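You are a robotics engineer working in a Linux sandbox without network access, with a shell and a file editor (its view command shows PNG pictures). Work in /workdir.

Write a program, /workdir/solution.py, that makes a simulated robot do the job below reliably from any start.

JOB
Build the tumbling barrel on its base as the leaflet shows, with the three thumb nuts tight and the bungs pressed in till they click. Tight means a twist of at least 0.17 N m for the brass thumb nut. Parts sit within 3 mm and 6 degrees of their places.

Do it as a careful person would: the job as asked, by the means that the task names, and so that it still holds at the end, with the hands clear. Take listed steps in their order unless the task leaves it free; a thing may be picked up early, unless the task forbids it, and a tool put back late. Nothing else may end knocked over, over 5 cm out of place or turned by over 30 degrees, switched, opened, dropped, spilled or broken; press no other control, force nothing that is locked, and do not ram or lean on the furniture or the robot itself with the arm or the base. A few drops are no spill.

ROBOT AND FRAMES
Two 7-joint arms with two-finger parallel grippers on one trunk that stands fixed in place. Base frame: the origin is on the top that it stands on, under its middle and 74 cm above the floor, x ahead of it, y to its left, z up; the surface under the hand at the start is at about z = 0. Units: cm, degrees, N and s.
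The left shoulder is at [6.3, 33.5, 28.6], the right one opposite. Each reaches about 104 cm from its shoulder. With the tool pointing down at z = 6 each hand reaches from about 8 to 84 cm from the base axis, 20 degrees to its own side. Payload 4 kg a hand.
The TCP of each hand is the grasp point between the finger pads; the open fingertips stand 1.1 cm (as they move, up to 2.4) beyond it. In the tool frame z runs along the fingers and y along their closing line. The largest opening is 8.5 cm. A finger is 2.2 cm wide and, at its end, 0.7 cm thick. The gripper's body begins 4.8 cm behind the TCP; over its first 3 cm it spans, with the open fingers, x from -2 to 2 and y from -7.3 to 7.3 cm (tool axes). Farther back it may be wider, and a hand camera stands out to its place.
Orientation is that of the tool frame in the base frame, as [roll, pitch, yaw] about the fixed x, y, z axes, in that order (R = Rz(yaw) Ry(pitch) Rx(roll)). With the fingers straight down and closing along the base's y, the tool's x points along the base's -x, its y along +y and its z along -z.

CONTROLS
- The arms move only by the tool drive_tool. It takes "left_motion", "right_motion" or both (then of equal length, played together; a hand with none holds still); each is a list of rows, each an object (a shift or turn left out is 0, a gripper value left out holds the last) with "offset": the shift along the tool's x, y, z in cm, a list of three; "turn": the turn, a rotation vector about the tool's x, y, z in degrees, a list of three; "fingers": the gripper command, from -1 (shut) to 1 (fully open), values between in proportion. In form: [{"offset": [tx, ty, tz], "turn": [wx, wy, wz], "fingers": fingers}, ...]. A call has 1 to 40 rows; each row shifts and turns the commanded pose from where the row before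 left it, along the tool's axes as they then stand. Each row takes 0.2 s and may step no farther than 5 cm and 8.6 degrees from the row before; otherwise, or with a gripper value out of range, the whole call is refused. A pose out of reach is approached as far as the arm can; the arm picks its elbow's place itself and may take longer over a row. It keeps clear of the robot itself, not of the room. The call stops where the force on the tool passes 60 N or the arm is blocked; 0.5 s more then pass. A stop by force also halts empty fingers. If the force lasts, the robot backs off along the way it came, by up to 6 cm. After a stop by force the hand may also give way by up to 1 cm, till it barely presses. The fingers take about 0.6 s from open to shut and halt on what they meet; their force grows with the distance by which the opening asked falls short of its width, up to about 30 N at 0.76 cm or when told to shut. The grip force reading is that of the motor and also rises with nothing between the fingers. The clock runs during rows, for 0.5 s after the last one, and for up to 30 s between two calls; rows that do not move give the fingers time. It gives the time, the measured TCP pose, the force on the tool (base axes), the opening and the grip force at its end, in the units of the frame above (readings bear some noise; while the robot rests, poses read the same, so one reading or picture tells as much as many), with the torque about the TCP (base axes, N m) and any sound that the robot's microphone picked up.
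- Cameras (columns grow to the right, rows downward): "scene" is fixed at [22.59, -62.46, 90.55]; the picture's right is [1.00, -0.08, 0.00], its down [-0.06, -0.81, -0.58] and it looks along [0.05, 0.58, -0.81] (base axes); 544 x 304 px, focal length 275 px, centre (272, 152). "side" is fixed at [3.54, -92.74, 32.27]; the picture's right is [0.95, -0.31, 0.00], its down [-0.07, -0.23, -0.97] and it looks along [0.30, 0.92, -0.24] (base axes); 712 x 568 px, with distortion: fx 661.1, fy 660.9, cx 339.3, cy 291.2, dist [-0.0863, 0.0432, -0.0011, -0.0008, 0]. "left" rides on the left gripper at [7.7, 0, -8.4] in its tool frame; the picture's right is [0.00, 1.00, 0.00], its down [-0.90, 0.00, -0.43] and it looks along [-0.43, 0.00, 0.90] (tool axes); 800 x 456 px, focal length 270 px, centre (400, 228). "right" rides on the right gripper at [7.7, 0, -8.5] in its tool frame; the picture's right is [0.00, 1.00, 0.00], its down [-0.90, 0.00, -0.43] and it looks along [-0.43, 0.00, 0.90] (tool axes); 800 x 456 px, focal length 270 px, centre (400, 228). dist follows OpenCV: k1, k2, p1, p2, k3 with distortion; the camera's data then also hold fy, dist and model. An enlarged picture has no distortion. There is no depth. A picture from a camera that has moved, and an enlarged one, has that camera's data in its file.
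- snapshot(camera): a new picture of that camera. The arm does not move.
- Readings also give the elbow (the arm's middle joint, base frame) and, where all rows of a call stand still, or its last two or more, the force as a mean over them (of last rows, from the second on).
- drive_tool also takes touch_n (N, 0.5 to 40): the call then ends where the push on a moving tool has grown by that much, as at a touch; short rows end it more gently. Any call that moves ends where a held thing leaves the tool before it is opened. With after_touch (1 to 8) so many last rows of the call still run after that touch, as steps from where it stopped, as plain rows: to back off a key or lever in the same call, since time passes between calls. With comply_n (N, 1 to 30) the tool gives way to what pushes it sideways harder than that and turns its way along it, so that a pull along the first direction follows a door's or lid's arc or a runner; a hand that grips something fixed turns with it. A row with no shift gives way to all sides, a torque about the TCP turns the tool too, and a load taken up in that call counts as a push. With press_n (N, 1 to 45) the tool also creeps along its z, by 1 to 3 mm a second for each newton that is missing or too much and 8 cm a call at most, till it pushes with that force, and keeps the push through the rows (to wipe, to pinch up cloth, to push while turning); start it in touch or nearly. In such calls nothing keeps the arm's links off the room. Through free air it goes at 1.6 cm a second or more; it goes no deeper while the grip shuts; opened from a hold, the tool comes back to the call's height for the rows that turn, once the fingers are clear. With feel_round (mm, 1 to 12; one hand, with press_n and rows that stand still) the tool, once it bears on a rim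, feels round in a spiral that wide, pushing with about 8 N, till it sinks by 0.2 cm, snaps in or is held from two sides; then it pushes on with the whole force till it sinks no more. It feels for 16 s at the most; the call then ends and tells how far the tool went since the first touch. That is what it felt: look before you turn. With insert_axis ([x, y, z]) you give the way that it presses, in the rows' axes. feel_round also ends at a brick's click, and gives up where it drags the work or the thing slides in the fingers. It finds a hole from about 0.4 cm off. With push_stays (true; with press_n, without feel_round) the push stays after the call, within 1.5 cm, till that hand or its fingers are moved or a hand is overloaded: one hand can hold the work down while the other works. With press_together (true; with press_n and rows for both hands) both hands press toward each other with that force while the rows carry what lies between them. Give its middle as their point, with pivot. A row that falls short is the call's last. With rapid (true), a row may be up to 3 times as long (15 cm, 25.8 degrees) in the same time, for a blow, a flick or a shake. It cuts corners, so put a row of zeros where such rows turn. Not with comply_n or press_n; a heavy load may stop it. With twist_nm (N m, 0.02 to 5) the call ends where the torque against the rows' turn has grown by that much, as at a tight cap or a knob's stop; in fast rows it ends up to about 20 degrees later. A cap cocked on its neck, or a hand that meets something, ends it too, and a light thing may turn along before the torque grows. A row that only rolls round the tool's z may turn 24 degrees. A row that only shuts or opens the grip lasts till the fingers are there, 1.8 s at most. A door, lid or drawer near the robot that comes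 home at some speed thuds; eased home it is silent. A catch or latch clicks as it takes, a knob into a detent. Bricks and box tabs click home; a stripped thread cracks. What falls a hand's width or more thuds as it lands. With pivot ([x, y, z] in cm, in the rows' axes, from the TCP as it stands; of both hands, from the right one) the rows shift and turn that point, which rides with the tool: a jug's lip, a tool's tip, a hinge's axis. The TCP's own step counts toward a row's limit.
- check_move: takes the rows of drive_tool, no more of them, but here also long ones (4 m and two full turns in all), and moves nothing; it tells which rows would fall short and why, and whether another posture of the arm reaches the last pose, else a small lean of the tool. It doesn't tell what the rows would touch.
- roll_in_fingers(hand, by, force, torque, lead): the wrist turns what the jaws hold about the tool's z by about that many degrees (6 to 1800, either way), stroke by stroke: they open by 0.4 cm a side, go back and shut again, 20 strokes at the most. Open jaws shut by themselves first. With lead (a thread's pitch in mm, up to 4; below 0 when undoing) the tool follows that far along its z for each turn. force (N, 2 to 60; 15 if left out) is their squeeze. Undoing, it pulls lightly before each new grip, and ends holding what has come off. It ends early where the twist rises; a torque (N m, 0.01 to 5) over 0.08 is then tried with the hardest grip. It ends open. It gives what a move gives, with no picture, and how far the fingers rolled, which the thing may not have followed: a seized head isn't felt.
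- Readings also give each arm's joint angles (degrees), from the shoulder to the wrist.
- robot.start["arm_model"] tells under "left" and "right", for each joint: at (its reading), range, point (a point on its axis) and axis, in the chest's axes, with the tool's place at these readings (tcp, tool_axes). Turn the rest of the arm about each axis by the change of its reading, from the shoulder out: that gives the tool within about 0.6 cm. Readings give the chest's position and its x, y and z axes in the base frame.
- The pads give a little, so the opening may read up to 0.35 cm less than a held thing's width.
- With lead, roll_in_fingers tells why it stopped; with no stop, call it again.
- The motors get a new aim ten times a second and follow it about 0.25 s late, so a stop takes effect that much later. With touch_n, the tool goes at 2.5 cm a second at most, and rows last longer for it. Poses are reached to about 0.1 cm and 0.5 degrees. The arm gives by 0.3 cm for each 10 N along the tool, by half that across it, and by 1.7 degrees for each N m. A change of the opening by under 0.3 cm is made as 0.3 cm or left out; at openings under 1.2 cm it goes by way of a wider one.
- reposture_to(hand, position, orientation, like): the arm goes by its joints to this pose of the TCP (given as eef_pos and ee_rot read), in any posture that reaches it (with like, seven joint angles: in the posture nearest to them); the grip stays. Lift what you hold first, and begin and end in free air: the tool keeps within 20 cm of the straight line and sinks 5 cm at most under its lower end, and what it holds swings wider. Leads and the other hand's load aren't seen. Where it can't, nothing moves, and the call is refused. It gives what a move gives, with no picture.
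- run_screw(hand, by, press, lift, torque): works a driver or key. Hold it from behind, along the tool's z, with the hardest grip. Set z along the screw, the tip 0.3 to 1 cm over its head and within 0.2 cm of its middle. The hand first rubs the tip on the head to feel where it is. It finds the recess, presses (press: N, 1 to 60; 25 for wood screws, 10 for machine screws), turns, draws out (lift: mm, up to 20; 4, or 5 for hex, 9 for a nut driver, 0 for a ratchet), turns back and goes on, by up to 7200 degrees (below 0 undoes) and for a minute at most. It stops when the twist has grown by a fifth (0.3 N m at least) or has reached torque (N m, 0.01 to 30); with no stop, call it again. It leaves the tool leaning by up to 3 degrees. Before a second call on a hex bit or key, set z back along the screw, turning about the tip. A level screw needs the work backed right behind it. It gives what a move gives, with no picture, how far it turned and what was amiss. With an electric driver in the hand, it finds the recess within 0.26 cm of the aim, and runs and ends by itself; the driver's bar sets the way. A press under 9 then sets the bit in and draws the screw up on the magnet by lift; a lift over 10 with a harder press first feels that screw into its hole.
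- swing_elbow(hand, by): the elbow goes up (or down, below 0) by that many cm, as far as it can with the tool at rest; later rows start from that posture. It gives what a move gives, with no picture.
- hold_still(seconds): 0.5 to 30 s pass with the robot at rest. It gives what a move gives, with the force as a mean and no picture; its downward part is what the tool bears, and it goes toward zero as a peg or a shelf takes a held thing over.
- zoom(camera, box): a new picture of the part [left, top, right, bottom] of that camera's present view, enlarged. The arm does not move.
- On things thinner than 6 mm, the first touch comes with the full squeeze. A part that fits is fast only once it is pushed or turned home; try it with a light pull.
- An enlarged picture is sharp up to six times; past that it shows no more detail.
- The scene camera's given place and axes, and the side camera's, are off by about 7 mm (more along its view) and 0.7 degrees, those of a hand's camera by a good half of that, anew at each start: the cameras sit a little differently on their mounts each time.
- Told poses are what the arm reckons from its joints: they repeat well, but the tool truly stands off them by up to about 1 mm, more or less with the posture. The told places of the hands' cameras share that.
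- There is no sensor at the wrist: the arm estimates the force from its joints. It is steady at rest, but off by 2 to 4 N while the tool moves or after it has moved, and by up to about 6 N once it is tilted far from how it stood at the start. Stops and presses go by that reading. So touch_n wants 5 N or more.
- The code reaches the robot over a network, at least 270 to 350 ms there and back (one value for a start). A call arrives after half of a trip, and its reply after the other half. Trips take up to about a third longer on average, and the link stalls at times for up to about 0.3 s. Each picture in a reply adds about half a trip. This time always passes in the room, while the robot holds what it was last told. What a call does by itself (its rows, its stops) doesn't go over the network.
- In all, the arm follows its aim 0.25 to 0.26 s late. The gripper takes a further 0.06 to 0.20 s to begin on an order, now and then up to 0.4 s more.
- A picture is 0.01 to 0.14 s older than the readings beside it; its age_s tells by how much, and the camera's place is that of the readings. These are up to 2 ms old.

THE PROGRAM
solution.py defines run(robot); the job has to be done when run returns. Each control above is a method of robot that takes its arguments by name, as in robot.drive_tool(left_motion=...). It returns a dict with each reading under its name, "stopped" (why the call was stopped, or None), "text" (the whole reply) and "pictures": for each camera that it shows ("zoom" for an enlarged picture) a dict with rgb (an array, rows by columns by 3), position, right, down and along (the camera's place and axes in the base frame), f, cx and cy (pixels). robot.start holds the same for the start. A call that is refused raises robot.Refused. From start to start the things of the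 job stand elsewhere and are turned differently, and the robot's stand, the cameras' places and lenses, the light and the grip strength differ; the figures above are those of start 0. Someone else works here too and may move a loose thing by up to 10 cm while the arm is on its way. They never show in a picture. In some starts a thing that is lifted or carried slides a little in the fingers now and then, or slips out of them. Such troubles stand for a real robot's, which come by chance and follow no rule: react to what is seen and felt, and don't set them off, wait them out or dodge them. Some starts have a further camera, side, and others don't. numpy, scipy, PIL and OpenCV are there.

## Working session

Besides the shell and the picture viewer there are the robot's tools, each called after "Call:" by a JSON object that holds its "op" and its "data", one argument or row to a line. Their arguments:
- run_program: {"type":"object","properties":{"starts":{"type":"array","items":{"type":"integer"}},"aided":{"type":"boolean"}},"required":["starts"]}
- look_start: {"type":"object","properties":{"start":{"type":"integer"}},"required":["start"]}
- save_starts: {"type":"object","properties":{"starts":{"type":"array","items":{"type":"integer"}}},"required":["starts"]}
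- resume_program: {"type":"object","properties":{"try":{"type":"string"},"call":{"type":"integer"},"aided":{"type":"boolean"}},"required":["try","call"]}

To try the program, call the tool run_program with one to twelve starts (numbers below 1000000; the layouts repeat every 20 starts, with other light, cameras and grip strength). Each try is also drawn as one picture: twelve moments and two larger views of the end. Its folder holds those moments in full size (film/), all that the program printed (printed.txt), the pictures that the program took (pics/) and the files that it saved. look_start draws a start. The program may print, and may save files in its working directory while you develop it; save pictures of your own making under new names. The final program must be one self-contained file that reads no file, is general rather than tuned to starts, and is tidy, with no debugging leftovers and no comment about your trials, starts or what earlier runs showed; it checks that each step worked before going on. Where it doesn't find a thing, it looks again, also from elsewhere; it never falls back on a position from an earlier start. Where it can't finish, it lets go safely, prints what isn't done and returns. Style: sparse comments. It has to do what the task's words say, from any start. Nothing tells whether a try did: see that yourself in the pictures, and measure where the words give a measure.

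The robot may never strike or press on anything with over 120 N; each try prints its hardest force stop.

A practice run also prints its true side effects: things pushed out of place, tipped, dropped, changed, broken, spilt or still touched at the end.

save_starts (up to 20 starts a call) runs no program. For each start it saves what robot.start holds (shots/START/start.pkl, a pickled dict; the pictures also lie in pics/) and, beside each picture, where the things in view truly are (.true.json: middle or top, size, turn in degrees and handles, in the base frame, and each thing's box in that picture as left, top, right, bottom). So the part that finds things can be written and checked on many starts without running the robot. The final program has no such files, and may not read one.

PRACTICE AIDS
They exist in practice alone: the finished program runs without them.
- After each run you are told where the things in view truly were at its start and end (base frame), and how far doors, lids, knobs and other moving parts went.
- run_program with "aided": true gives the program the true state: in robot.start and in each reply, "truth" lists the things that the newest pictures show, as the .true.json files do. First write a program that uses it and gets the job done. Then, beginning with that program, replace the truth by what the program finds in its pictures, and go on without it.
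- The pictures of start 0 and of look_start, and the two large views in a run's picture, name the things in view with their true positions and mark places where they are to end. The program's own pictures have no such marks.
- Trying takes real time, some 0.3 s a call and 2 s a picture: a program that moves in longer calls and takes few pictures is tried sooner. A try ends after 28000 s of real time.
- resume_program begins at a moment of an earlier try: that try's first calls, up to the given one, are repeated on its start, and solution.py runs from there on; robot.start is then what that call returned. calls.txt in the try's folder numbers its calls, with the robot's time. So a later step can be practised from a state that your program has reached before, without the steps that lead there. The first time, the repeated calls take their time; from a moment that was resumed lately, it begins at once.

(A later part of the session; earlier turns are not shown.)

```bash
cd /workdir && ls && ls dev dev/src && wc -l dev/src/* && cat mk.sh && cat dev/drop.py && cat dev/dbg.py
```

```text
__pycache__
bak
dev
mk.sh
pics
runs
shots
solution.py
start0
tmp
dev:
cal1.py
core0.py
data.py
dbg.py
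drop.py
e1.py
e10.py
e2.py
e3.py
e4.py
e5.py
e6.py
e7.py
e8.py
e9.py
e_head.py
ed.py
f1.py
f2.py
f3.py
f4.py
f5.py
g1.py
geo1.py
geo2.py
geo3.py
geo4.py
h1.py
h2.py
k1.py
leaflet.pkl
lib0.py
loose.pkl
mock.py
model14.py
n1.py
n2.py
old
p1.py
p2.py
p3.py
p4.py
q1.py
q2.py
r1.py
r2.py
r3.py
s1.py
show.py
src
t1.py
t2.py
t3.py
t4.py
t5.py
t6.py
t7.py
t8.py
tr.py
util.py
x1.py
x2.py
x3.py
x4.py
x5.py
x6.py
x7.py
x8.py
x9.py

dev/src:
a_math.py
b_arm.py
c_shapes.py
d_view.py
e_job.py
  108 dev/src/a_math.py
  187 dev/src/b_arm.py
  275 dev/src/c_shapes.py
  345 dev/src/d_view.py
  653 dev/src/e_job.py
 1568 total
#!/bin/bash
cd /workdir
cat dev/src/*.py "$@" > solution.py && python3 -m py_compile solution.py && wc -l solution.py

_P = dict(axle=0.5, vane=0.3, stave=0.2, tube=0.3, plate=0.5, nut=0.3, bung=0.3)
_run2 = run
def run(robot):
    rng = np.random.default_rng(int(abs(robot.start['pictures']['scene']['position'][0]) * 1e4) + 1)
    f, seen = robot.drive_tool, set()
    def g(**kw):
        job = _JOB[0]
        key = 'left_motion' if 'left_motion' in kw else 'right_motion'
        rows = kw[key]
        if job and job.arm.load and len(kw) == 1 and len(rows) > 5 and _TAG[0] == 'insert' and len(job.built) not in seen:
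            seen.add(len(job.built))
            if rng.random() < _P[job.arm.load.kind.name]:
                k = int(rng.integers(1, len(rows)))
                rows = rows[:k + 4] + [{} for _ in range(max(0, k + 4 - len(rows)))]
                rows[k]['fingers'] = float((job.arm.opening + 0.8) / 4.26 - 1)
                _log('DROPPED', job.arm.load.kind.name, 'row', k, 'of', len(kw[key]))
                f(**{key: rows})
                r = f(**{key: [{}, {}, {'fingers': -1}, {}, {}]})
                r['stopped'] = 'dropped'
                return r
        return f(**kw)
    robot.drive_tool = g
    _run2(robot)

import pickle as _pk, time as _time, traceback as _tb
np.set_printoptions(suppress=True, precision=2, linewidth=250)
_TRUTH, _CALLS, _TAG, _JOB = [None], [0], [''], [None]
def _wrap(robot):
    for name in ('drive_tool', 'reposture_to', 'roll_in_fingers', 'snapshot', 'zoom', 'hold_still'):
        def make(f, name):
            def g(**kw):
                r = f(**kw)
                _CALLS[0] += 1
                if 'truth' in r: _TRUTH[0] = r['truth']
                if 'clock' in r and name not in ('snapshot', 'zoom'):
                    h = kw.get('hand') or ('left' if 'left_motion' in kw else 'right')
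                    extra = [l[:110] for l in r['text'].split('\n') if not l.startswith(('left_', 'right_', 'chest', 'clock', 'left joints', 'right joints', 'truth', 'head pan', 'stops so far'))]
                    opts = {k: v for k, v in kw.items() if k not in ('insert_axis', 'left_motion', 'right_motion', 'hand', 'position', 'orientation', 'like')}
                    _log('  #%d %.0f %s %s' % (_CALLS[0], r['clock'], h[0], name[:5]), len(kw.get(h + '_motion', [])), opts or '', np.array(r[h + '_eef_pos']), np.array(r[h + '_ee_rot']), 'F', np.array(r[h + '_ft_force']), 'op', r[h + '_opening'], 'q', np.round(r[h + '_joint angles']).astype(int), extra or '', r.get('stopped') or '')
                return r
            return g
        setattr(robot, name, make(getattr(robot, name), name))
def _log(*a):
    with open('log.txt', 'a') as f: print(*a, file=f)
def _dump(name, d):
    with open(name, 'ab') as f: _pk.dump(d, f)
_vi = View.__init__
def _vinit(self, arm, picture):
    _vi(self, arm, picture)
    d = {k: v for k, v in picture.items() if k != 'rgb'}
    job = _JOB[0]
    d.update(png=cv2.imencode('.jpg', np.asarray(picture['rgb'])[:, :, ::-1], [cv2.IMWRITE_JPEG_QUALITY, 96, cv2.IMWRITE_JPEG_SAMPLING_FACTOR, cv2.IMWRITE_JPEG_SAMPLING_FACTOR_444])[1],
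             hand=arm.name, opening=arm.opening, tag=_TAG[0], truth=_TRUTH[0], call=_CALLS[0], error=arm.error, T=arm.T, holds=list(arm.holds) if arm.load else None, load=(arm.load.kind.name, arm.load.T) if arm.load else None, wood=arm.wood,
             world={k: [(t.kind.name, t.T) for t in getattr(job, k)] for k in ('fixed', 'built', 'loose')} if job else None)
    self.call = _CALLS[0]
    _dump('views.pkl', d)
View.__init__ = _vinit
def _pose(T): return '%s yaw %.1f lean %.1f' % (T[:3, 3], heading(T[:, 0]), lean(T))
def _true(kind, T):
    if not _TRUTH[0]: return ''
    c = apply(T, [0, 0, kind.height / 2])
    t = min((t for t in _TRUTH[0] if kind.name in t['name']), key=lambda t: norm(np.array(t['centre']) - c), default=None)
    return 'ERR %s tilt %s' % (c - t['centre'], t['tilt']) if t and norm(np.array(t['centre']) - c) < 4 else ''
_fit, _best, _depth = fit, best_fit, [0]
def fit(thing, views, spread, others=(), pivot=None):
    T, share = _fit(thing, views, spread, others, pivot)
    _dump('fits.pkl', dict(calls=[v.call for v in views], kind=thing.kind.name, T0=thing.T, spread=spread, T=T, share=share, pivot=pivot, tag=_TAG[0], errors=[v.arm.error for v in views],
                           others=[(o.kind.name, o.T) for o in others if o is not thing]))
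    if _depth[0]: _SH.append(share)
    elif _TAG[0] != 'calibrate': _log('    fit', [v.call for v in views], _TAG[0], thing.kind.name, '%.2f' % share, _pose(T), 'moved', T[:3, 3] - thing.T[:3, 3], _true(thing.kind, T))
    return T, share
_SH = []
def best_fit(kind, guesses, views, others, pivot=None):
    _depth[0] += 1; _SH.clear()
    T, share = _best(kind, guesses, views, others, pivot)
    _depth[0] -= 1
    _log('    best', [v.call for v in views], _TAG[0], kind.name, '%.2f' % share, np.array(_SH[:8]), *([_pose(T), 'moved', T[:3, 3] - guesses[0][0][:3, 3], _true(kind, T)] if guesses else []))
    return T, share
def _trace(name):
    f = getattr(Job, name)
    def g(self, *a, **k):
        old, _TAG[0], _JOB[0] = _TAG[0], name, self
        show = lambda x: x.name if isinstance(x, (Kind, Arm)) else x.kind.name + ' ' + _pose(x.T) if isinstance(x, Thing) else _pose(x) if isinstance(x, np.ndarray) and x.shape == (4, 4) else ''
        if name not in ('watch',): _log('>' if name != 'mount' else '=====', name, *map(show, a), 'cpu %.0f' % _time.process_time())
        try:
            r = f(self, *a, **k)
            if name == 'calibrate': _log('  error', self.arm.error[:3, 3], rotation(self.arm.error), 'base', _pose(self.base.T), self.arm.wood, r)
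            if name in ('examine', 'restage'): _log('  ->', name, bool(r), 'cpu %.0f' % _time.process_time())
            if name == 'survey': _log('  loose', [(t.kind.name, t.T[:2, 3].round(1).tolist()) for t in self.loose[13:]])
            if name == 'watch': _log('  watch off', (r[0].tool @ self.arm.load.T)[:3, 3] - r[1][:3, 3], 'rot', rotation(r[0].tool @ self.arm.load.T @ inverse(r[1])))
            return r
        except (Setback, Trouble) as e:
            _log('!!!', name, type(e).__name__, e); raise
        finally:
            _TAG[0] = old
    setattr(Job, name, g)
for _n in ('survey', 'calibrate', 'measure_rack', 'examine', 'take', 'restage', 'put_down', 'watch', 'insert', 'settle', 'fasten', 'check', 'mount', 'inspect', 'recover', 'right'):
    if hasattr(Job, _n): _trace(_n)
_search = Job.search
def _s(self, kind, points):
    _log('> search', kind.name, points, 'cpu %.0f' % _time.process_time()); _TAG[0] = 'search'
    yield from _search(self, kind, points)
Job.search = _s
_run = run
def run(robot):
    _wrap(robot)
    try:
        _run(robot)
    finally:
        if _TRUTH[0]: _log('ALL', [(t['name'][-5:], t['centre'], t['tilt']) for t in _TRUTH[0]])
```

```bash
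cd /workdir && cat dev/src/a_math.py dev/src/b_arm.py dev/src/c_shapes.py
```

```text
"""Builds the tumbling barrel on its base. Units: cm, degrees, N."""
from contextlib import suppress
from functools import cached_property, lru_cache
from itertools import combinations, dropwhile, islice, product

import cv2
import numpy as np
from scipy.ndimage import gaussian_filter1d
from scipy.optimize import least_squares
from scipy.spatial.transform import Rotation

UP = np.array([0.0, 0.0, 1.0])


class Trouble(Exception):
    """The job can't go on."""


class Setback(Exception):
    """A step went wrong and may be tried again."""


# ---------------------------------------------------------------- poses (4 x 4)

def shift(x=0.0, y=0.0, z=0.0):
    T = np.eye(4)
    T[:3, 3] = x, y, z
    return T


def turn(vector):
    T = np.eye(4)
    T[:3, :3] = cv2.Rodrigues(np.radians(np.asarray(vector, float)))[0]
    return T


def rx(angle):
    return turn([angle, 0, 0])


def ry(angle):
    return turn([0, angle, 0])


def rz(angle):
    return turn([0, 0, angle])


def many(shifts, turns):
    poses = np.tile(np.eye(4), (len(shifts), 1, 1))
    poses[:, :3, 3], poses[:, :3, :3] = shifts, Rotation.from_rotvec(np.radians(turns)).as_matrix()
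    return poses


def inverse(T):
    return np.linalg.inv(T)


def apply(T, points):
    return np.asarray(points) @ T[:3, :3].T + T[:3, 3]


def rotation(T):
    return np.degrees(Rotation.from_matrix(T[:3, :3]).as_rotvec())


def placed(point, T):
    T = T.copy()
    T[:3, 3] = point
    return T


def raised(T, z):
    return placed([T[0, 3], T[1, 3], z], T)


def wrap(angle):
    return (angle + 180) % 360 - 180


def unit(angle):
    return np.array([np.cos(np.radians(angle)), np.sin(np.radians(angle)), 0.0])


def heading(vector):
    return np.degrees(np.arctan2(vector[1], vector[0]))


def norm(vector):
    return np.linalg.norm(vector, axis=-1)


def apart(A, B):
    return norm(A[:2, 3] - B[:2, 3])


def lean(T):
    return np.degrees(np.arccos(np.clip(T[2, 2], -1, 1)))


def along(axis):
    """A turn that takes z to the axis and leaves y level."""
    return rz(heading(axis)) @ ry(np.degrees(np.arccos(np.clip(axis[2] / norm(axis), -1, 1))))


def down(yaw, pitch=0.0):
    """Fingers down, the camera's side toward yaw; pitch swings the fingers to that side."""
    return rz(yaw) @ rx(180) @ ry(pitch)


# ---------------------------------------------------------------- arms

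MOUNT = shift(7.70, 0, -8.485) @ rz(90) @ rx(-25.5)
FOCAL, CENTRE = 270.5, np.array([400.0, 228.0])
TIP = 2.43
WIDE = 8.5


def tip(opening):
    """How far the fingertips stand beyond the TCP."""
    return min(TIP, (5.68 ** 2 - (opening / 2 - 0.55) ** 2) ** 0.5 - 3.2)


class Arm:
    def __init__(self, robot, name):
        self.robot, self.name = robot, name
        self.error, self.wood, self.load, self.holds, self.dropped = np.eye(4), None, None, [], None
        self.read_model(robot.start['arm_model'][name], np.array(robot.start['chest position']))
        self.read(robot.start)
        self.aim, self.first_view = self.T, View(self, robot.start['pictures'][name])
        outward = 55 * np.sign(self.shoulder[1])
        self.home = shift(*(self.shoulder + 44 * unit(outward) + 7 * UP)) @ down(outward)

    def read_model(self, model, chest):
        """Straightens the told arm to get its shoulder, link lengths and joint senses."""
        T, axes, points = np.eye(4), [], []
        for axis, point, angle in zip(np.array(model['axis']), np.array(model['point']), model['at']):
            axes.append(T[:3, :3] @ axis)
            points.append(apply(T, point) + chest)
            T = T @ shift(*point) @ turn(-angle * axis / norm(axis)) @ shift(*-point)
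        self.sense = np.sign([axis[1 if i % 2 else 2] for i, axis in enumerate(axes)])
        self.flange = np.eye(4)
        self.flange[:3, :3] = np.round(T[:3, :3] @ np.array(model['tool_axes']).T)
        self.shoulder = np.array([points[0][0], points[0][1], points[1][2]])
        self.links = np.diff([points[1][2], points[3][2], points[5][2], (apply(T, model['tcp']) + chest)[2]])
        self.limit = np.array(model['range'])[:, 1]

    def joints(self, T):
        """Joint angles for a tool pose with the elbow up, or None."""
        upper, fore, hand = self.links
        wrist = T[:3, 3] - hand * T[:3, 2] - self.shoulder
        span = norm(wrist)
        bend = (span ** 2 - upper ** 2 - fore ** 2) / (2 * upper * fore)
        if abs(bend) >= 1:
            return None
        q1, q4 = heading(wrist), np.degrees(np.arccos(bend))
        q2 = np.degrees(np.arccos(wrist[2] / span) - np.arccos((span ** 2 + upper ** 2 - fore ** 2) / (2 * span * upper)))
        rest = (rz(q1) @ ry(q2 + q4)).T @ T @ self.flange.T
        q5, q6 = heading(rest[:, 2]), lean(rest)
        q7 = heading(((rz(q5) @ ry(q6)).T @ rest)[:, 0])
        return np.array([q1, q2, 0, q4, q5, q6, q7]) * self.sense

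    def strain(self, T):
        """How awkward a tool pose is; infinite out of reach or with the wrist at the other arm."""
        q = self.joints(T)
        if q is None or min(q[3], abs(q[5])) < 12 or np.any(abs(q[:6]) > self.limit[:6] - [30, 5, 0, 2.5, 65, 4]):
            return np.inf
        if norm((T[:3, 3] - self.links[2] * T[:3, 2] - self.shoulder * [1, -1, 1])[:2]) < 14:
            return np.inf
        return ((max(0, abs(q[6]) - 80) / 40) ** 2 + max(0, q[3] - 137) / 4 + (max(0, 50 - q[3]) / 12) ** 2
                + (q[4] / 70) ** 2 + max(0, 25 - abs(q[5])) / 6)

    def read(self, reply):
        self.reply = reply
        self.T = shift(*reply[self.name + '_eef_pos'])
        self.T[:3, :3] = Rotation.from_euler('xyz', reply[self.name + '_ee_rot'], degrees=True).as_matrix()
        self.q = np.array(reply[self.name + '_joint angles'])
        self.opening = reply[self.name + '_opening']

    def drive(self, way, opening=None, step=4.8, **options):
        """Leads the commanded pose through the poses of way; False if it was stopped."""
        rows, last, free = [], self.aim, True
        for T in way:
            move = inverse(last) @ T
            count = int(max(1, np.ceil(norm(move[:3, 3]) / step), np.ceil(norm(rotation(move)) / 8.4)))
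            spin = rotation(move) / count
            rows += [{'offset': (turn(-i * spin)[:3, :3] @ move[:3, 3] / count).tolist(), 'turn': spin.tolist()}
                     for i in range(count)]
            last = T
        if opening is not None:
            rows[0]['fingers'] = float(np.clip(opening / 4.26 - 1, -1, 1))
        while rows and free:
            self.read(self.robot.drive_tool(**{self.name + '_motion': rows[:40]}, **options))
            rows, free = rows[40:], not self.reply['stopped'] and 'out of reach' not in self.reply['text']
        if 'as far along as the tool got' in self.reply['text']:
            self.aim = raised(last, self.T[2, 3])
        else:
            self.aim = last if free else self.T
        self.feel_load()
        return free

    def feel_load(self):
        if self.load and ('left the tool' in self.reply['text'] or self.opening < 0.25):
            self.dropped, self.load = self.held(), None
            raise Setback('it slipped out of the fingers')

    def held(self, view=None):
        """The load in the base frame, now or when the view was taken."""
        return Thing(self.load.kind, (view.tool if view else self.T) @ self.load.T)

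    def arrived(self, T, within=0.22):
        miss = inverse(self.T) @ T
        return norm(miss[:3, 3]) < within and norm(rotation(miss)) < 4 * within

    def go(self, *way, **options):
        """A move through free air."""
        free = self.drive(way, **options)
        if free and not self.arrived(way[-1]):
            self.aim = self.T
            free = self.drive(way[-1:]) and self.arrived(way[-1], 0.6)
        if not free:
            raise Setback('the arm was held up')

    def step(self, T, view, **options):
        """From where the view was taken to T: up before sideways, sideways before down."""
        T = T @ inverse(view.tool) @ self.aim
        corner = raised(T, self.aim[2, 3]) if T[2, 3] < self.aim[2, 3] else raised(self.aim, T[2, 3])
        return self.drive([corner, T], step=0.5, **options)

    def grip(self, opening):
        self.drive([self.aim], opening=opening)

    def wiggle(self, radius):
        """Presses down while the hand goes round in a small circle."""
        middle = self.aim
        self.drive([shift(*(radius * unit(angle))) @ middle for angle in range(0, 720, 45)] + [middle],
                   press_n=12, insert_axis=(-middle[2, :3]).tolist())
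        self.aim = raised(middle, self.T[2, 3])

    def feel_in(self, force):
        self.drive([self.aim] * 8, press_n=force, feel_round=3)
        self.aim = self.T

    def roll(self, angle):
        """Screws on the nut between the fingers; True once it is tight."""
        self.read(self.robot.roll_in_fingers(hand=self.name, by=angle, force=15, torque=0.25, lead=1.0))
        self.aim = self.T
        if self.opening < 1:
            self.dropped = Thing(NUT, self.T)
            raise Setback('it fell off the rod')
        return 'rose to the torque' in self.reply['text']

    def polar(self, T):
        """Azimuth and radius round the shoulder, height, wrist turn and lean of a tool pose."""
        radial = T[:3, 3] - self.shoulder
        local = rz(-heading(radial)) @ placed([0, 0, 0], T)
        axis = np.cross(-UP, local[:3, 2])
        tilt = axis / max(norm(axis), 1e-9) * (180 - lean(local))
        return np.r_[heading(radial), norm(radial[:2]), T[2, 3], heading((turn(-tilt) @ local)[:, 0]), tilt]

    def way(self, T, height, bulge=0):
        """From above the hand to above T, round the shoulder and without winding the wrist past its end."""
        first, last = (self.polar(raised(end, max(height, end[2, 3]))) for end in (self.aim, T))
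        wound = -self.q[6] * self.sense[6]
        first[3] = wound + wrap(first[3] - wound)
        change = last - first
        count = int(max(norm([np.radians(change[0]) * max(first[1], last[1]), abs(change[1]) + 3 * abs(bulge), change[2]]) / 4.5,
                        norm([abs(change[0] + change[3]), *change[4:]]) / 7.8)) + 2
        steps = np.linspace(first, last, count)
        steps[:, 1] += bulge * np.sin(np.linspace(0, np.pi, count))
        return [raised(shift(*(self.shoulder + radius * unit(azimuth))), z) @ rz(azimuth) @ turn(tilt) @ down(wrist)
                for azimuth, radius, z, wrist, *tilt in steps]

    def twisted(self):
        q = self.joints(self.T)
        return q is not None and max(abs(wrap(self.q - q))[[0, 2, 6]]) > 40

    def reposture(self):
        T = self.aim
        with suppress(self.robot.Refused):
            self.read(self.robot.reposture_to(
                hand=self.name, position=T[:3, 3].tolist(), like=self.joints(self.T).tolist(),
                orientation=Rotation.from_matrix(T[:3, :3]).as_euler('xyz', degrees=True).tolist()))
        self.aim = T if self.arrived(T) else self.T

    def picture(self, points=None):
        """The whole view, or one enlarged to show the points."""
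        if points is None:
            return View(self, self.robot.snapshot(camera=self.name)['pictures'][self.name])
        seen = apply(inverse(self.T @ MOUNT @ self.error), points)
        pixels = np.clip(CENTRE + FOCAL * seen[:, :2] / np.maximum(seen[:, 2:], 1e-3), 0, 2 * CENTRE)
        half = CENTRE * np.clip(np.max((np.ptp(pixels, axis=0) / 2 + 10) / CENTRE), 1 / 5, 1)
        middle = np.clip((pixels.min(0) + pixels.max(0)) / 2, half, 2 * CENTRE - half)
        box = np.clip(np.r_[middle - half, middle + half], 0, np.r_[2 * CENTRE, 2 * CENTRE])
        return View(self, self.robot.zoom(camera=self.name, box=box.tolist())['pictures']['zoom'])


# ---------------------------------------------------------------- shapes

def polygon(apothem, sides=36, first=0.0, at=(0, 0, 0)):
    reach = apothem / np.cos(np.pi / sides)
    return np.array([at + reach * unit(first + 360 * (i + 0.5) / sides) for i in range(sides)])[:, :2]


def oblong(x0, x1, y0, y1):
    return [(x0, y0), (x1, y0), (x1, y1), (x0, y1)]


def edge(a, b, face, other, sharp=True):
    """Samples of an edge: point, direction, the normals of both faces, and whether it shows face-on too."""
    a, b = np.array(a, float), np.array(b, float)
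    count = 8 if sharp else int(norm(b - a)) + 2
    return [np.r_[a + (b - a) * (i + 0.5) / count, (b - a) / norm(b - a), face, other, sharp] for i in range(count)]


def ring(radius, z, face=UP, at=(0, 0, 0), upright=True):
    return [np.r_[at + radius * unit(angle) + z * UP, unit(angle + 90), face, unit(angle) if upright else face, True]
            for angle in np.arange(0, 360, 15 if radius < 3 else 5)]


def hole(radius, z, at=(0, 0, 0), face=UP):
    return ring(radius, z, face, at, upright=False)


def wall(a, b):
    """Where a black wall of the base, facing to the right of a-b, meets the bright floor."""
    face = np.cross(b - a, UP) / norm(b - a)
    return edge(a + 0.8 * UP, b + 0.8 * UP, face, face) + edge(a + 2.2 * UP, b + 2.2 * UP, face, UP, False) * 2


class Solid:
    """An upright convex prism."""

    def __init__(self, outline, low, high):
        self.outline, self.low, self.high = np.array(outline, float), low, high
        sides = np.roll(self.outline, -1, 0) - self.outline
        normals = sides[:, ::-1] * [1, -1] / norm(sides)[:, None]
        self.normals = np.r_[np.c_[normals, np.zeros(len(normals))], [UP, -UP]]
        self.depths = np.r_[np.sum(normals * self.outline, 1), high, -low]
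        self.corners = np.array([[*corner, z] for z in (low, high) for corner in self.outline])

    def beyond(self, points):
        return points @ self.normals.T - self.depths

    def edges(self):
        (low, high), faces, found = np.split(self.corners, 2), self.normals[:-2], []
        for i in range(len(faces)):
            found += edge(low[i], high[i], faces[i - 1], faces[i], len(faces) < 9)
            if len(faces) < 9:
                found += edge(low[i - 1], low[i], faces[i - 1], -UP) + edge(high[i - 1], high[i], faces[i - 1], UP)
        return found


class Cylinder(Solid):
    def __init__(self, radius, low, high, at=(0, 0, 0)):
        super().__init__(polygon(radius, at=at), low, high)
        self.rims = ring(radius, low, -UP, at) + ring(radius, high, UP, at)

    def edges(self):
        return super().edges() + self.rims


class Kind:
    """A sort of thing, standing on its origin.

    To mount a part, the fingertips take it at the height level, where it is width wide. It meets its seat entry above
    its place. holds are the yaws and widths at which a fallen one can be pinched, and stations the heights.
    hues bounds its red-green and green-blue against the bench's."""

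    def __init__(self, name, solids, width=0.0, level=0.0, entry=1.4, symmetry=360, yaws=(0,), holds=None, stations=None,
                 hues=None, marks=(), plain=False):
        self.name, self.solids, self.width, self.level, self.entry = name, solids, width, level, entry
        self.turns, self.yaws, self.hues, self.holds = range(0, 360, symmetry), yaws, hues, holds or {0: width}
        self.corners = np.concatenate([solid.corners for solid in solids])
        self.height, self.radius = self.corners[:, 2].max(), norm(self.corners[:, :2]).max()
        self.stations, self.long = stations or np.linspace(1.3, self.height - 1.3, 5), self.height > 9
        self.edges = np.array([*marks, *([] if plain else sum((solid.edges() for solid in solids), []))])

    def grasp(self, yaw, pitch):
        cos, sin, _ = unit(pitch)
        return shift(z=self.level + cos + 0.8 * abs(sin)) @ down(yaw, pitch) @ shift(z=1 - tip(self.width))

    def righted(self, G, width):
        """The hand's pose on a part after it has shut at the pose G; thin parts turn their faces to the pads."""
        if width > 1:
            return G
        swing = Rotation.align_vectors([[0, np.sign(G[1, 1]), 0]], [G[:3, 1]])[0].as_rotvec(degrees=True)
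        return placed(apply(G, 1.4 * UP) * [1, 0, 1], turn(swing) @ G) @ shift(z=-1.4)

    def rests(self, G):
        """The cost and the pose of each way in which a hand at the pose G on a part can put it down."""
        for roll in (0,) if self is PLATE else (0, 180, 90, 270) if self.long else (0, 90, 270):
            rest = ry(roll) @ rz(90 - heading(G[:, 1]))
            if (pitch := 180 - lean(rest @ G)) < 80:
                yield 25 * (roll % 180 > 0) + (pitch / 38) ** 2, raised(rest, -apply(rest, self.corners)[:, 2].min())


@lru_cache(256)
def shadow(kind, pose):
    """A box round a thing, and the planes that bound each of its solids together with the room under it."""
    T, hulls = np.reshape(pose, (4, 4)), []
    for solid in kind.solids:
        normals = solid.normals @ T[:3, :3].T
        depths, upper = solid.depths + normals @ T[:3, 3], normals[:, 2] > 0.02
        rim = Solid(cv2.convexHull(np.float32(apply(T, solid.corners)[:, :2].round(2)))[:, 0], 0, 0)
        hulls.append((np.r_[normals[upper], rim.normals[:-2]], np.r_[depths[upper], rim.depths[:-2]]))
    corners = apply(T, kind.corners)
    return (corners.min(0) - [3, 3, np.inf], corners.max(0) + 3), hulls


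class Thing:
    def __init__(self, kind, T):
        self.kind, self.T, self.doubted = kind, T, False

    def at(self, height=0.5):
        return apply(self.T, height * self.kind.height * UP)

    def corners(self):
        return apply(self.T, self.kind.corners)

    def square_up(self):
        """Of the poses that look the same, takes the handiest."""
        if self.kind.long and lean(self.T) > 90:
            self.T = self.T @ shift(z=self.kind.height) @ ry(180)
        if len(self.kind.turns) > 6:
            self.T = placed(self.T[:3, 3], along(self.T[:3, 2]))

    def is_at(self, T):
        return (norm(self.at() - Thing(self.kind, T).at()) < 0.45
                and any(norm(rotation(inverse(T @ rz(a)) @ self.T)) < 10 for a in self.kind.turns))

    def distance(self, points):
        """From the points to the thing, counting all that lies under it as solid."""
        (low, high), hulls = shadow(self.kind, tuple(self.T.ravel()))
        points = np.asarray(points)
        points = points[np.all((points > low) & (points < high), 1)]
        return min((points @ normals.T - depths).max(1).min(initial=3.0) for normals, depths in hulls) if len(points) else 3.0

    def holds(self, points):
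        local = apply(inverse(self.T), points)
        return np.any([solid.beyond(local).max(1) < 0 for solid in self.kind.solids], 0)

    def cuts(self, eye, points):
        """The share of each line from the eye to a point that lies before the thing."""
        local, shares = apply(inverse(self.T), np.r_[[eye], points]), np.ones(len(points))
        for solid in self.kind.solids:
            depths = solid.beyond(local) + 0.02
            start, end = depths[0], depths[1:]
            open_ = ~((start > 0) & (end > 0)).any(1)
            crossing = start / (start - end[open_] + 1e-12)
            into, out = np.where(start > 0, crossing, 0).max(1), np.where(end[open_] > 0, crossing, 1).min(1)
            shares[open_] = np.minimum(shares[open_], np.where(into < out, into, 1))
        return shares

    def hides(self, eye, points):
        return self.cuts(eye, points) < 1


def base_kind():
    solids, marks = [Cylinder(9.7, 0, 0.8), Solid(polygon(1.13, 6, 30), 0.8, 2.2)], ring(9.7, 0.8)
    for angle in range(0, 360, 60):
        out, side = unit(angle), unit(angle + 90)
        solids.append(Solid([(r * out + s * r * side / 3 ** 0.5)[:2] for r, s in ((4.77, -1), (6.5, -1), (6.5, 1), (4.77, 1))], 0.8, 2.2))
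        marks += wall(6.5 * out - 3.5 * side, 6.5 * out + 3.5 * side) + wall(4.77 * out + 1.9 * side, 4.77 * out - 1.9 * side)
    for angle in THIRDS:
        out, side = -unit(angle), 0.58 * unit(angle - 90)
        solids += [Solid([(r * out + s * side)[:2] for r, s in ((1, -1), (5.2, -1), (5.2, 1), (1, 1))], 0.8, 2.2),
                   Cylinder(0.6, 0.8, 12.4, -8.5 * out)]
        marks += wall(1.6 * out - side, 4.6 * out - side) + wall(4.6 * out + side, 1.6 * out + side)
        marks += hole(0.22, 12.4, -8.5 * out)[::3]
    return Kind('base', solids, symmetry=120, marks=marks, plain=True)


def leaflet_lines():
    """The rim of the sloping leaflet and the rules between its rows; y is up."""
    up, face, side = unit(60), unit(150), UP
    lines = [(s * up + z * side, s * up + (z + 14) * side) for s in (0.5, 9.8, 18.8, 31) for z in (-21, -7, 7)]
    lines += [(s * up + z * side, (s + 7.5) * up + z * side) for s in (1, 8.5, 16, 23.5) for z in (-21, 21)]
    return sum((edge(a, b, face, face) for a, b in lines), [])


def pad_lines(side):
    """The rim of a pad of the open gripper, in the tool frame."""
    rim = [(-0.96, 0, -3.5), (-0.96, 0, -0.6), (-0.78, 0, -0.18), (-0.36, 0, 0), (0.64, 0, 0), (1.12, 0, -0.25), (1.12, 0.7, -0.25)]
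    rim, face = (np.array(rim) + [0, 4.26, tip(WIDE) - 0.05]) * [1, side, 1], [0, -side, 0]
    return sum((edge(a, b, face, face)[::1 if norm(b - a) > 0.65 else 3] for a, b in zip(rim, rim[1:])), [])


THIRDS = (90, 210, 330)
GREY, BLUE, WOOD = ((-0.6, -0.75), (-0.04, -0.09)), ((-3, -3), (-0.15, -0.44)), ((-0.14, -0.2), (0.15, 0.2))
AXLE = Kind('axle', [Solid(polygon(0.8, 6, 30), 0.15, 13.85), Solid(polygon(0.65, 6, 30), 0, 14)], 1.6, 8.5, symmetry=60,
            holds={0: 1.6, 30: 1.72}, hues=GREY)
VANE = Kind('vane', [Solid(oblong(-2, 2, -0.25, 0.25), 0.03, 9.8)], 0.5, 6.0, symmetry=180, holds={0: 0.5, 90: 4.0}, hues=BLUE)
STAVE = Kind('stave', [Solid([(-2.94, -0.4), (2.94, -0.4), (3.4, 0.4), (-3.4, 0.4)], 0, 10)], 0.8, 8.5, yaws=(0, 180),
             holds={0: 0.8, 90: 6.7, 180: 0.8, 270: 6.7}, hues=WOOD)
TUBE = Kind('tube', [Cylinder(0.7, 0.03, 10)], 1.4, 5.2, 11.6, 15, hues=GREY)
PLATE = Kind('plate', [Solid(polygon(6.45, 6), 0, 0.8), Cylinder(9.7, 0.8, 1.6), Cylinder(1.7, 1.6, 3.8)],
             3.4, 1.75, 4.8, 120, range(90, 210, 15), dict.fromkeys(range(0, 120, 30), 3.4), [3.0], ((-2, -0.3), (-0.33, 0.3)),
             sum((hole(0.45, 1.6, 8.5 * unit(angle)) + hole(1.05, 1.6, 3.6 * unit(angle)) for angle in THIRDS), []))
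NUT = Kind('nut', [Cylinder(0.7, 0, 0.45), Cylinder(1.25, 0.45, 1.5)], 2.5, 0.5, 0.8, 15, stations=[0.95, 1.35],
           hues=((-0.25, 0.3), (0.2, 3)), marks=hole(0.4, 1.5) + hole(0.4, 0, face=-UP))
BUNG = Kind('bung', [Cylinder(0.88, 0, 0.2), Cylinder(1.05, 0.2, 0.7), Cylinder(1.34, 0.7, 0.97), Cylinder(0.78, 0.97, 2.36)],
            1.6, 1.18, 0.7, 15, holds={0: 2.7}, stations=[0.9, 1.35], hues=((0.22, 0), (2, 3)))
BASE = base_kind()
ROD = Kind('rod', [Cylinder(0.3, 9, 12.3), Cylinder(0.22, 12.3, 12.4)])
LEAFLET = Kind('leaflet', [Solid([(0, 0), (19.5, 0), (15.6, 27)], -21, 21)], plain=True, marks=leaflet_lines())
STRIP = Kind('strip', [Solid(oblong(8.7, 13, -38.7, -12), 0, 0.4)], plain=True)
WALL = Kind('wall', [Solid(oblong(37.8, 60, -130, 130), 0, 90)], plain=True)
NEXT_BENCH = Kind('next bench', [Solid(oblong(-22, 38, -30, 30), 0, 14), Solid(oblong(13, 38, -24, 24), 0, 28)], plain=True)
PADS = Kind('pads', [Solid(oblong(-1, 1, -5, 5), -9, -8)], plain=True, marks=pad_lines(1) + pad_lines(-1))
COLUMN = Kind('column', [Cylinder(4.8, 0, 36)])
BENCH = (-41, -59), (37, 47)

# Where the parts stand in the rack, and where they go on the base.
STOCK = ([(AXLE, shift(7.5, 9.5, 0.6) @ rz(90))] + [(VANE, shift(x, 9.5, 0.6) @ rz(90)) for x in (-1, -5.5, -10)]
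         + [(STAVE, shift(x, 0, 0.6) @ rz(-90)) for x in (10, 6, 2, -2, -6, -10)]
         + [(TUBE, shift(x, 16.4, 0.6)) for x in (7, 0, -7)])
STEPS = [(AXLE, [shift(z=0.8)]),
         (VANE, [rz(angle) @ shift(3.24, 0, 0.8) for angle in (30, 150, 270)]),
         (STAVE, [rz(angle - 90) @ shift(0, 5.6, 0.8) for angle in (0, 60, 120)]),
         (STAVE, [rz(angle - 90) @ shift(0, 5.6, 0.8) for angle in (180, 240, 300)]),
         (TUBE, [rz(angle) @ shift(8.5, 0, 0.8) for angle in THIRDS]),
         (PLATE, [shift(z=10.0)]),
         (NUT, [rz(angle) @ shift(8.5, 0, 11.6) for angle in THIRDS]),
         (BUNG, [rz(angle) @ shift(3.6, 0, 10.9) for angle in THIRDS])]


def holder(kind, T):
    x, y = abs(kind.corners[:, :2]).max(0) + 0.48
    return Solid(apply(T, np.c_[oblong(-x, x, -y, y), np.zeros(4)])[:, :2], 0.6, 2.1)


RACK = Kind('rack', [Solid(oblong(-12.7, 12.7, -4.8, 18.8), 0, 0.6)] + [holder(kind, T) for kind, T in STOCK])
STOCKED = Kind('stocked rack', RACK.solids + [Solid(apply(T, np.c_[kind.solids[0].outline, 0 * kind.solids[0].outline[:, 0]])[:, :2],
                                                    0.6, 0.6 + kind.height) for kind, T in STOCK], plain=True,
               marks=RACK.solids[0].edges() + [np.r_[apply(T, row[:3]), (row[3:12].reshape(3, 3) @ T[:3, :3].T).ravel(), row[12]]
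                                               for kind, T in STOCK for row in kind.edges[::2] if row[2] > 2.2])
BASE_TOPS = np.r_[BASE.edges[BASE.edges[:, 2] == 2.2][::2], hole(9.7, 0.8)[::2]]
RACK_TOPS = STOCKED.edges[abs(STOCKED.edges[:, 2] - 10.5) < 0.15]


def skin(x0, x1, y0, y1, zs, pitch=0.95):
    """Points round an oblong at each of the heights zs."""
    xs, ys = (np.linspace(a, b, int((b - a) / pitch) + 2) for a, b in ((x0, x1), (y0, y1)))
    return [(x, y, z) for x, y, z in product(xs, ys, zs) if x in (x0, x1) or y in (y0, y1) or len(zs) > 1 and z == zs[0]]


@lru_cache(64)
def hand_points(opening):
    """Points on the skin of the gripper, its camera and the wrist, in the tool frame; the fingers may yet close a little."""
    h, end, points = opening / 2, tip(max(opening - 1.2, 0)), []
    # Across a finger: z, half its breadth, its inner and its outer side.
    cuts = np.array([(-8.3, 1.95, 3, 6.4 + h / 4), (-6.4, 1.35, 3, 6.4 + h / 4), (end - 4.5, 1.35, h, h + 3.2),
                     (end - 2.7, 1.1, h, h + 1.35), (end - 0.7, 1.1, h, h + 1.35), (end - 0.4, 1.1, h, h + 0.7), (end, 0.75, h, h + 0.7)])
    for z in np.r_[cuts[-2:, 0], np.arange(end - 0.7, -8.3, -0.8)]:
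        x, inner, outer = (np.interp(z, cuts[:, 0], column) for column in cuts.T[1:])
        points += skin(-x, x, inner, outer, [z]) + skin(-x, x, -outer, -inner, [z])
    for x0, x1, y, z0, z1 in ((-1.95, 1.95, 4, -4.8, -7.5), (-3.75, 3.75, 3.75, -7.5, -13), (-5.5, -3.75, 2.5, -8.3, -10),
                              (3.75, 9.9, 1.4, -8, -12.5), (3, 7.9, 4.7, -14, -15)):
        points += skin(x0, x1, -y, y, np.arange(z0, z1, -0.95))
    points += [4.6 * unit(angle + 9 * z) - z * UP for z in range(13, 35) for angle in range(0, 360, 15 if z < 19 else 60)]
    return np.array(points, float)


def fingers(tool, opening):
    """Both fingers as things that hide part of a picture."""
    h = opening / 2 + 0.07 if opening > 0.3 else -0.1
    kind = Kind('finger', [Solid(oblong(h, h + 1.4, -2.5, tip(opening) + 0.1), -1.2, 1.2),
                           Solid([(h, -1.3), (h / 3 + 0.5, -7), (7 + h / 4, -7), (h + 3.4, -1.8), (h + 1.5, 0)], -1.9, 1.9)], plain=True)
    return [Thing(kind, tool @ rz(side) @ rx(90)) for side in (90, -90)]
```

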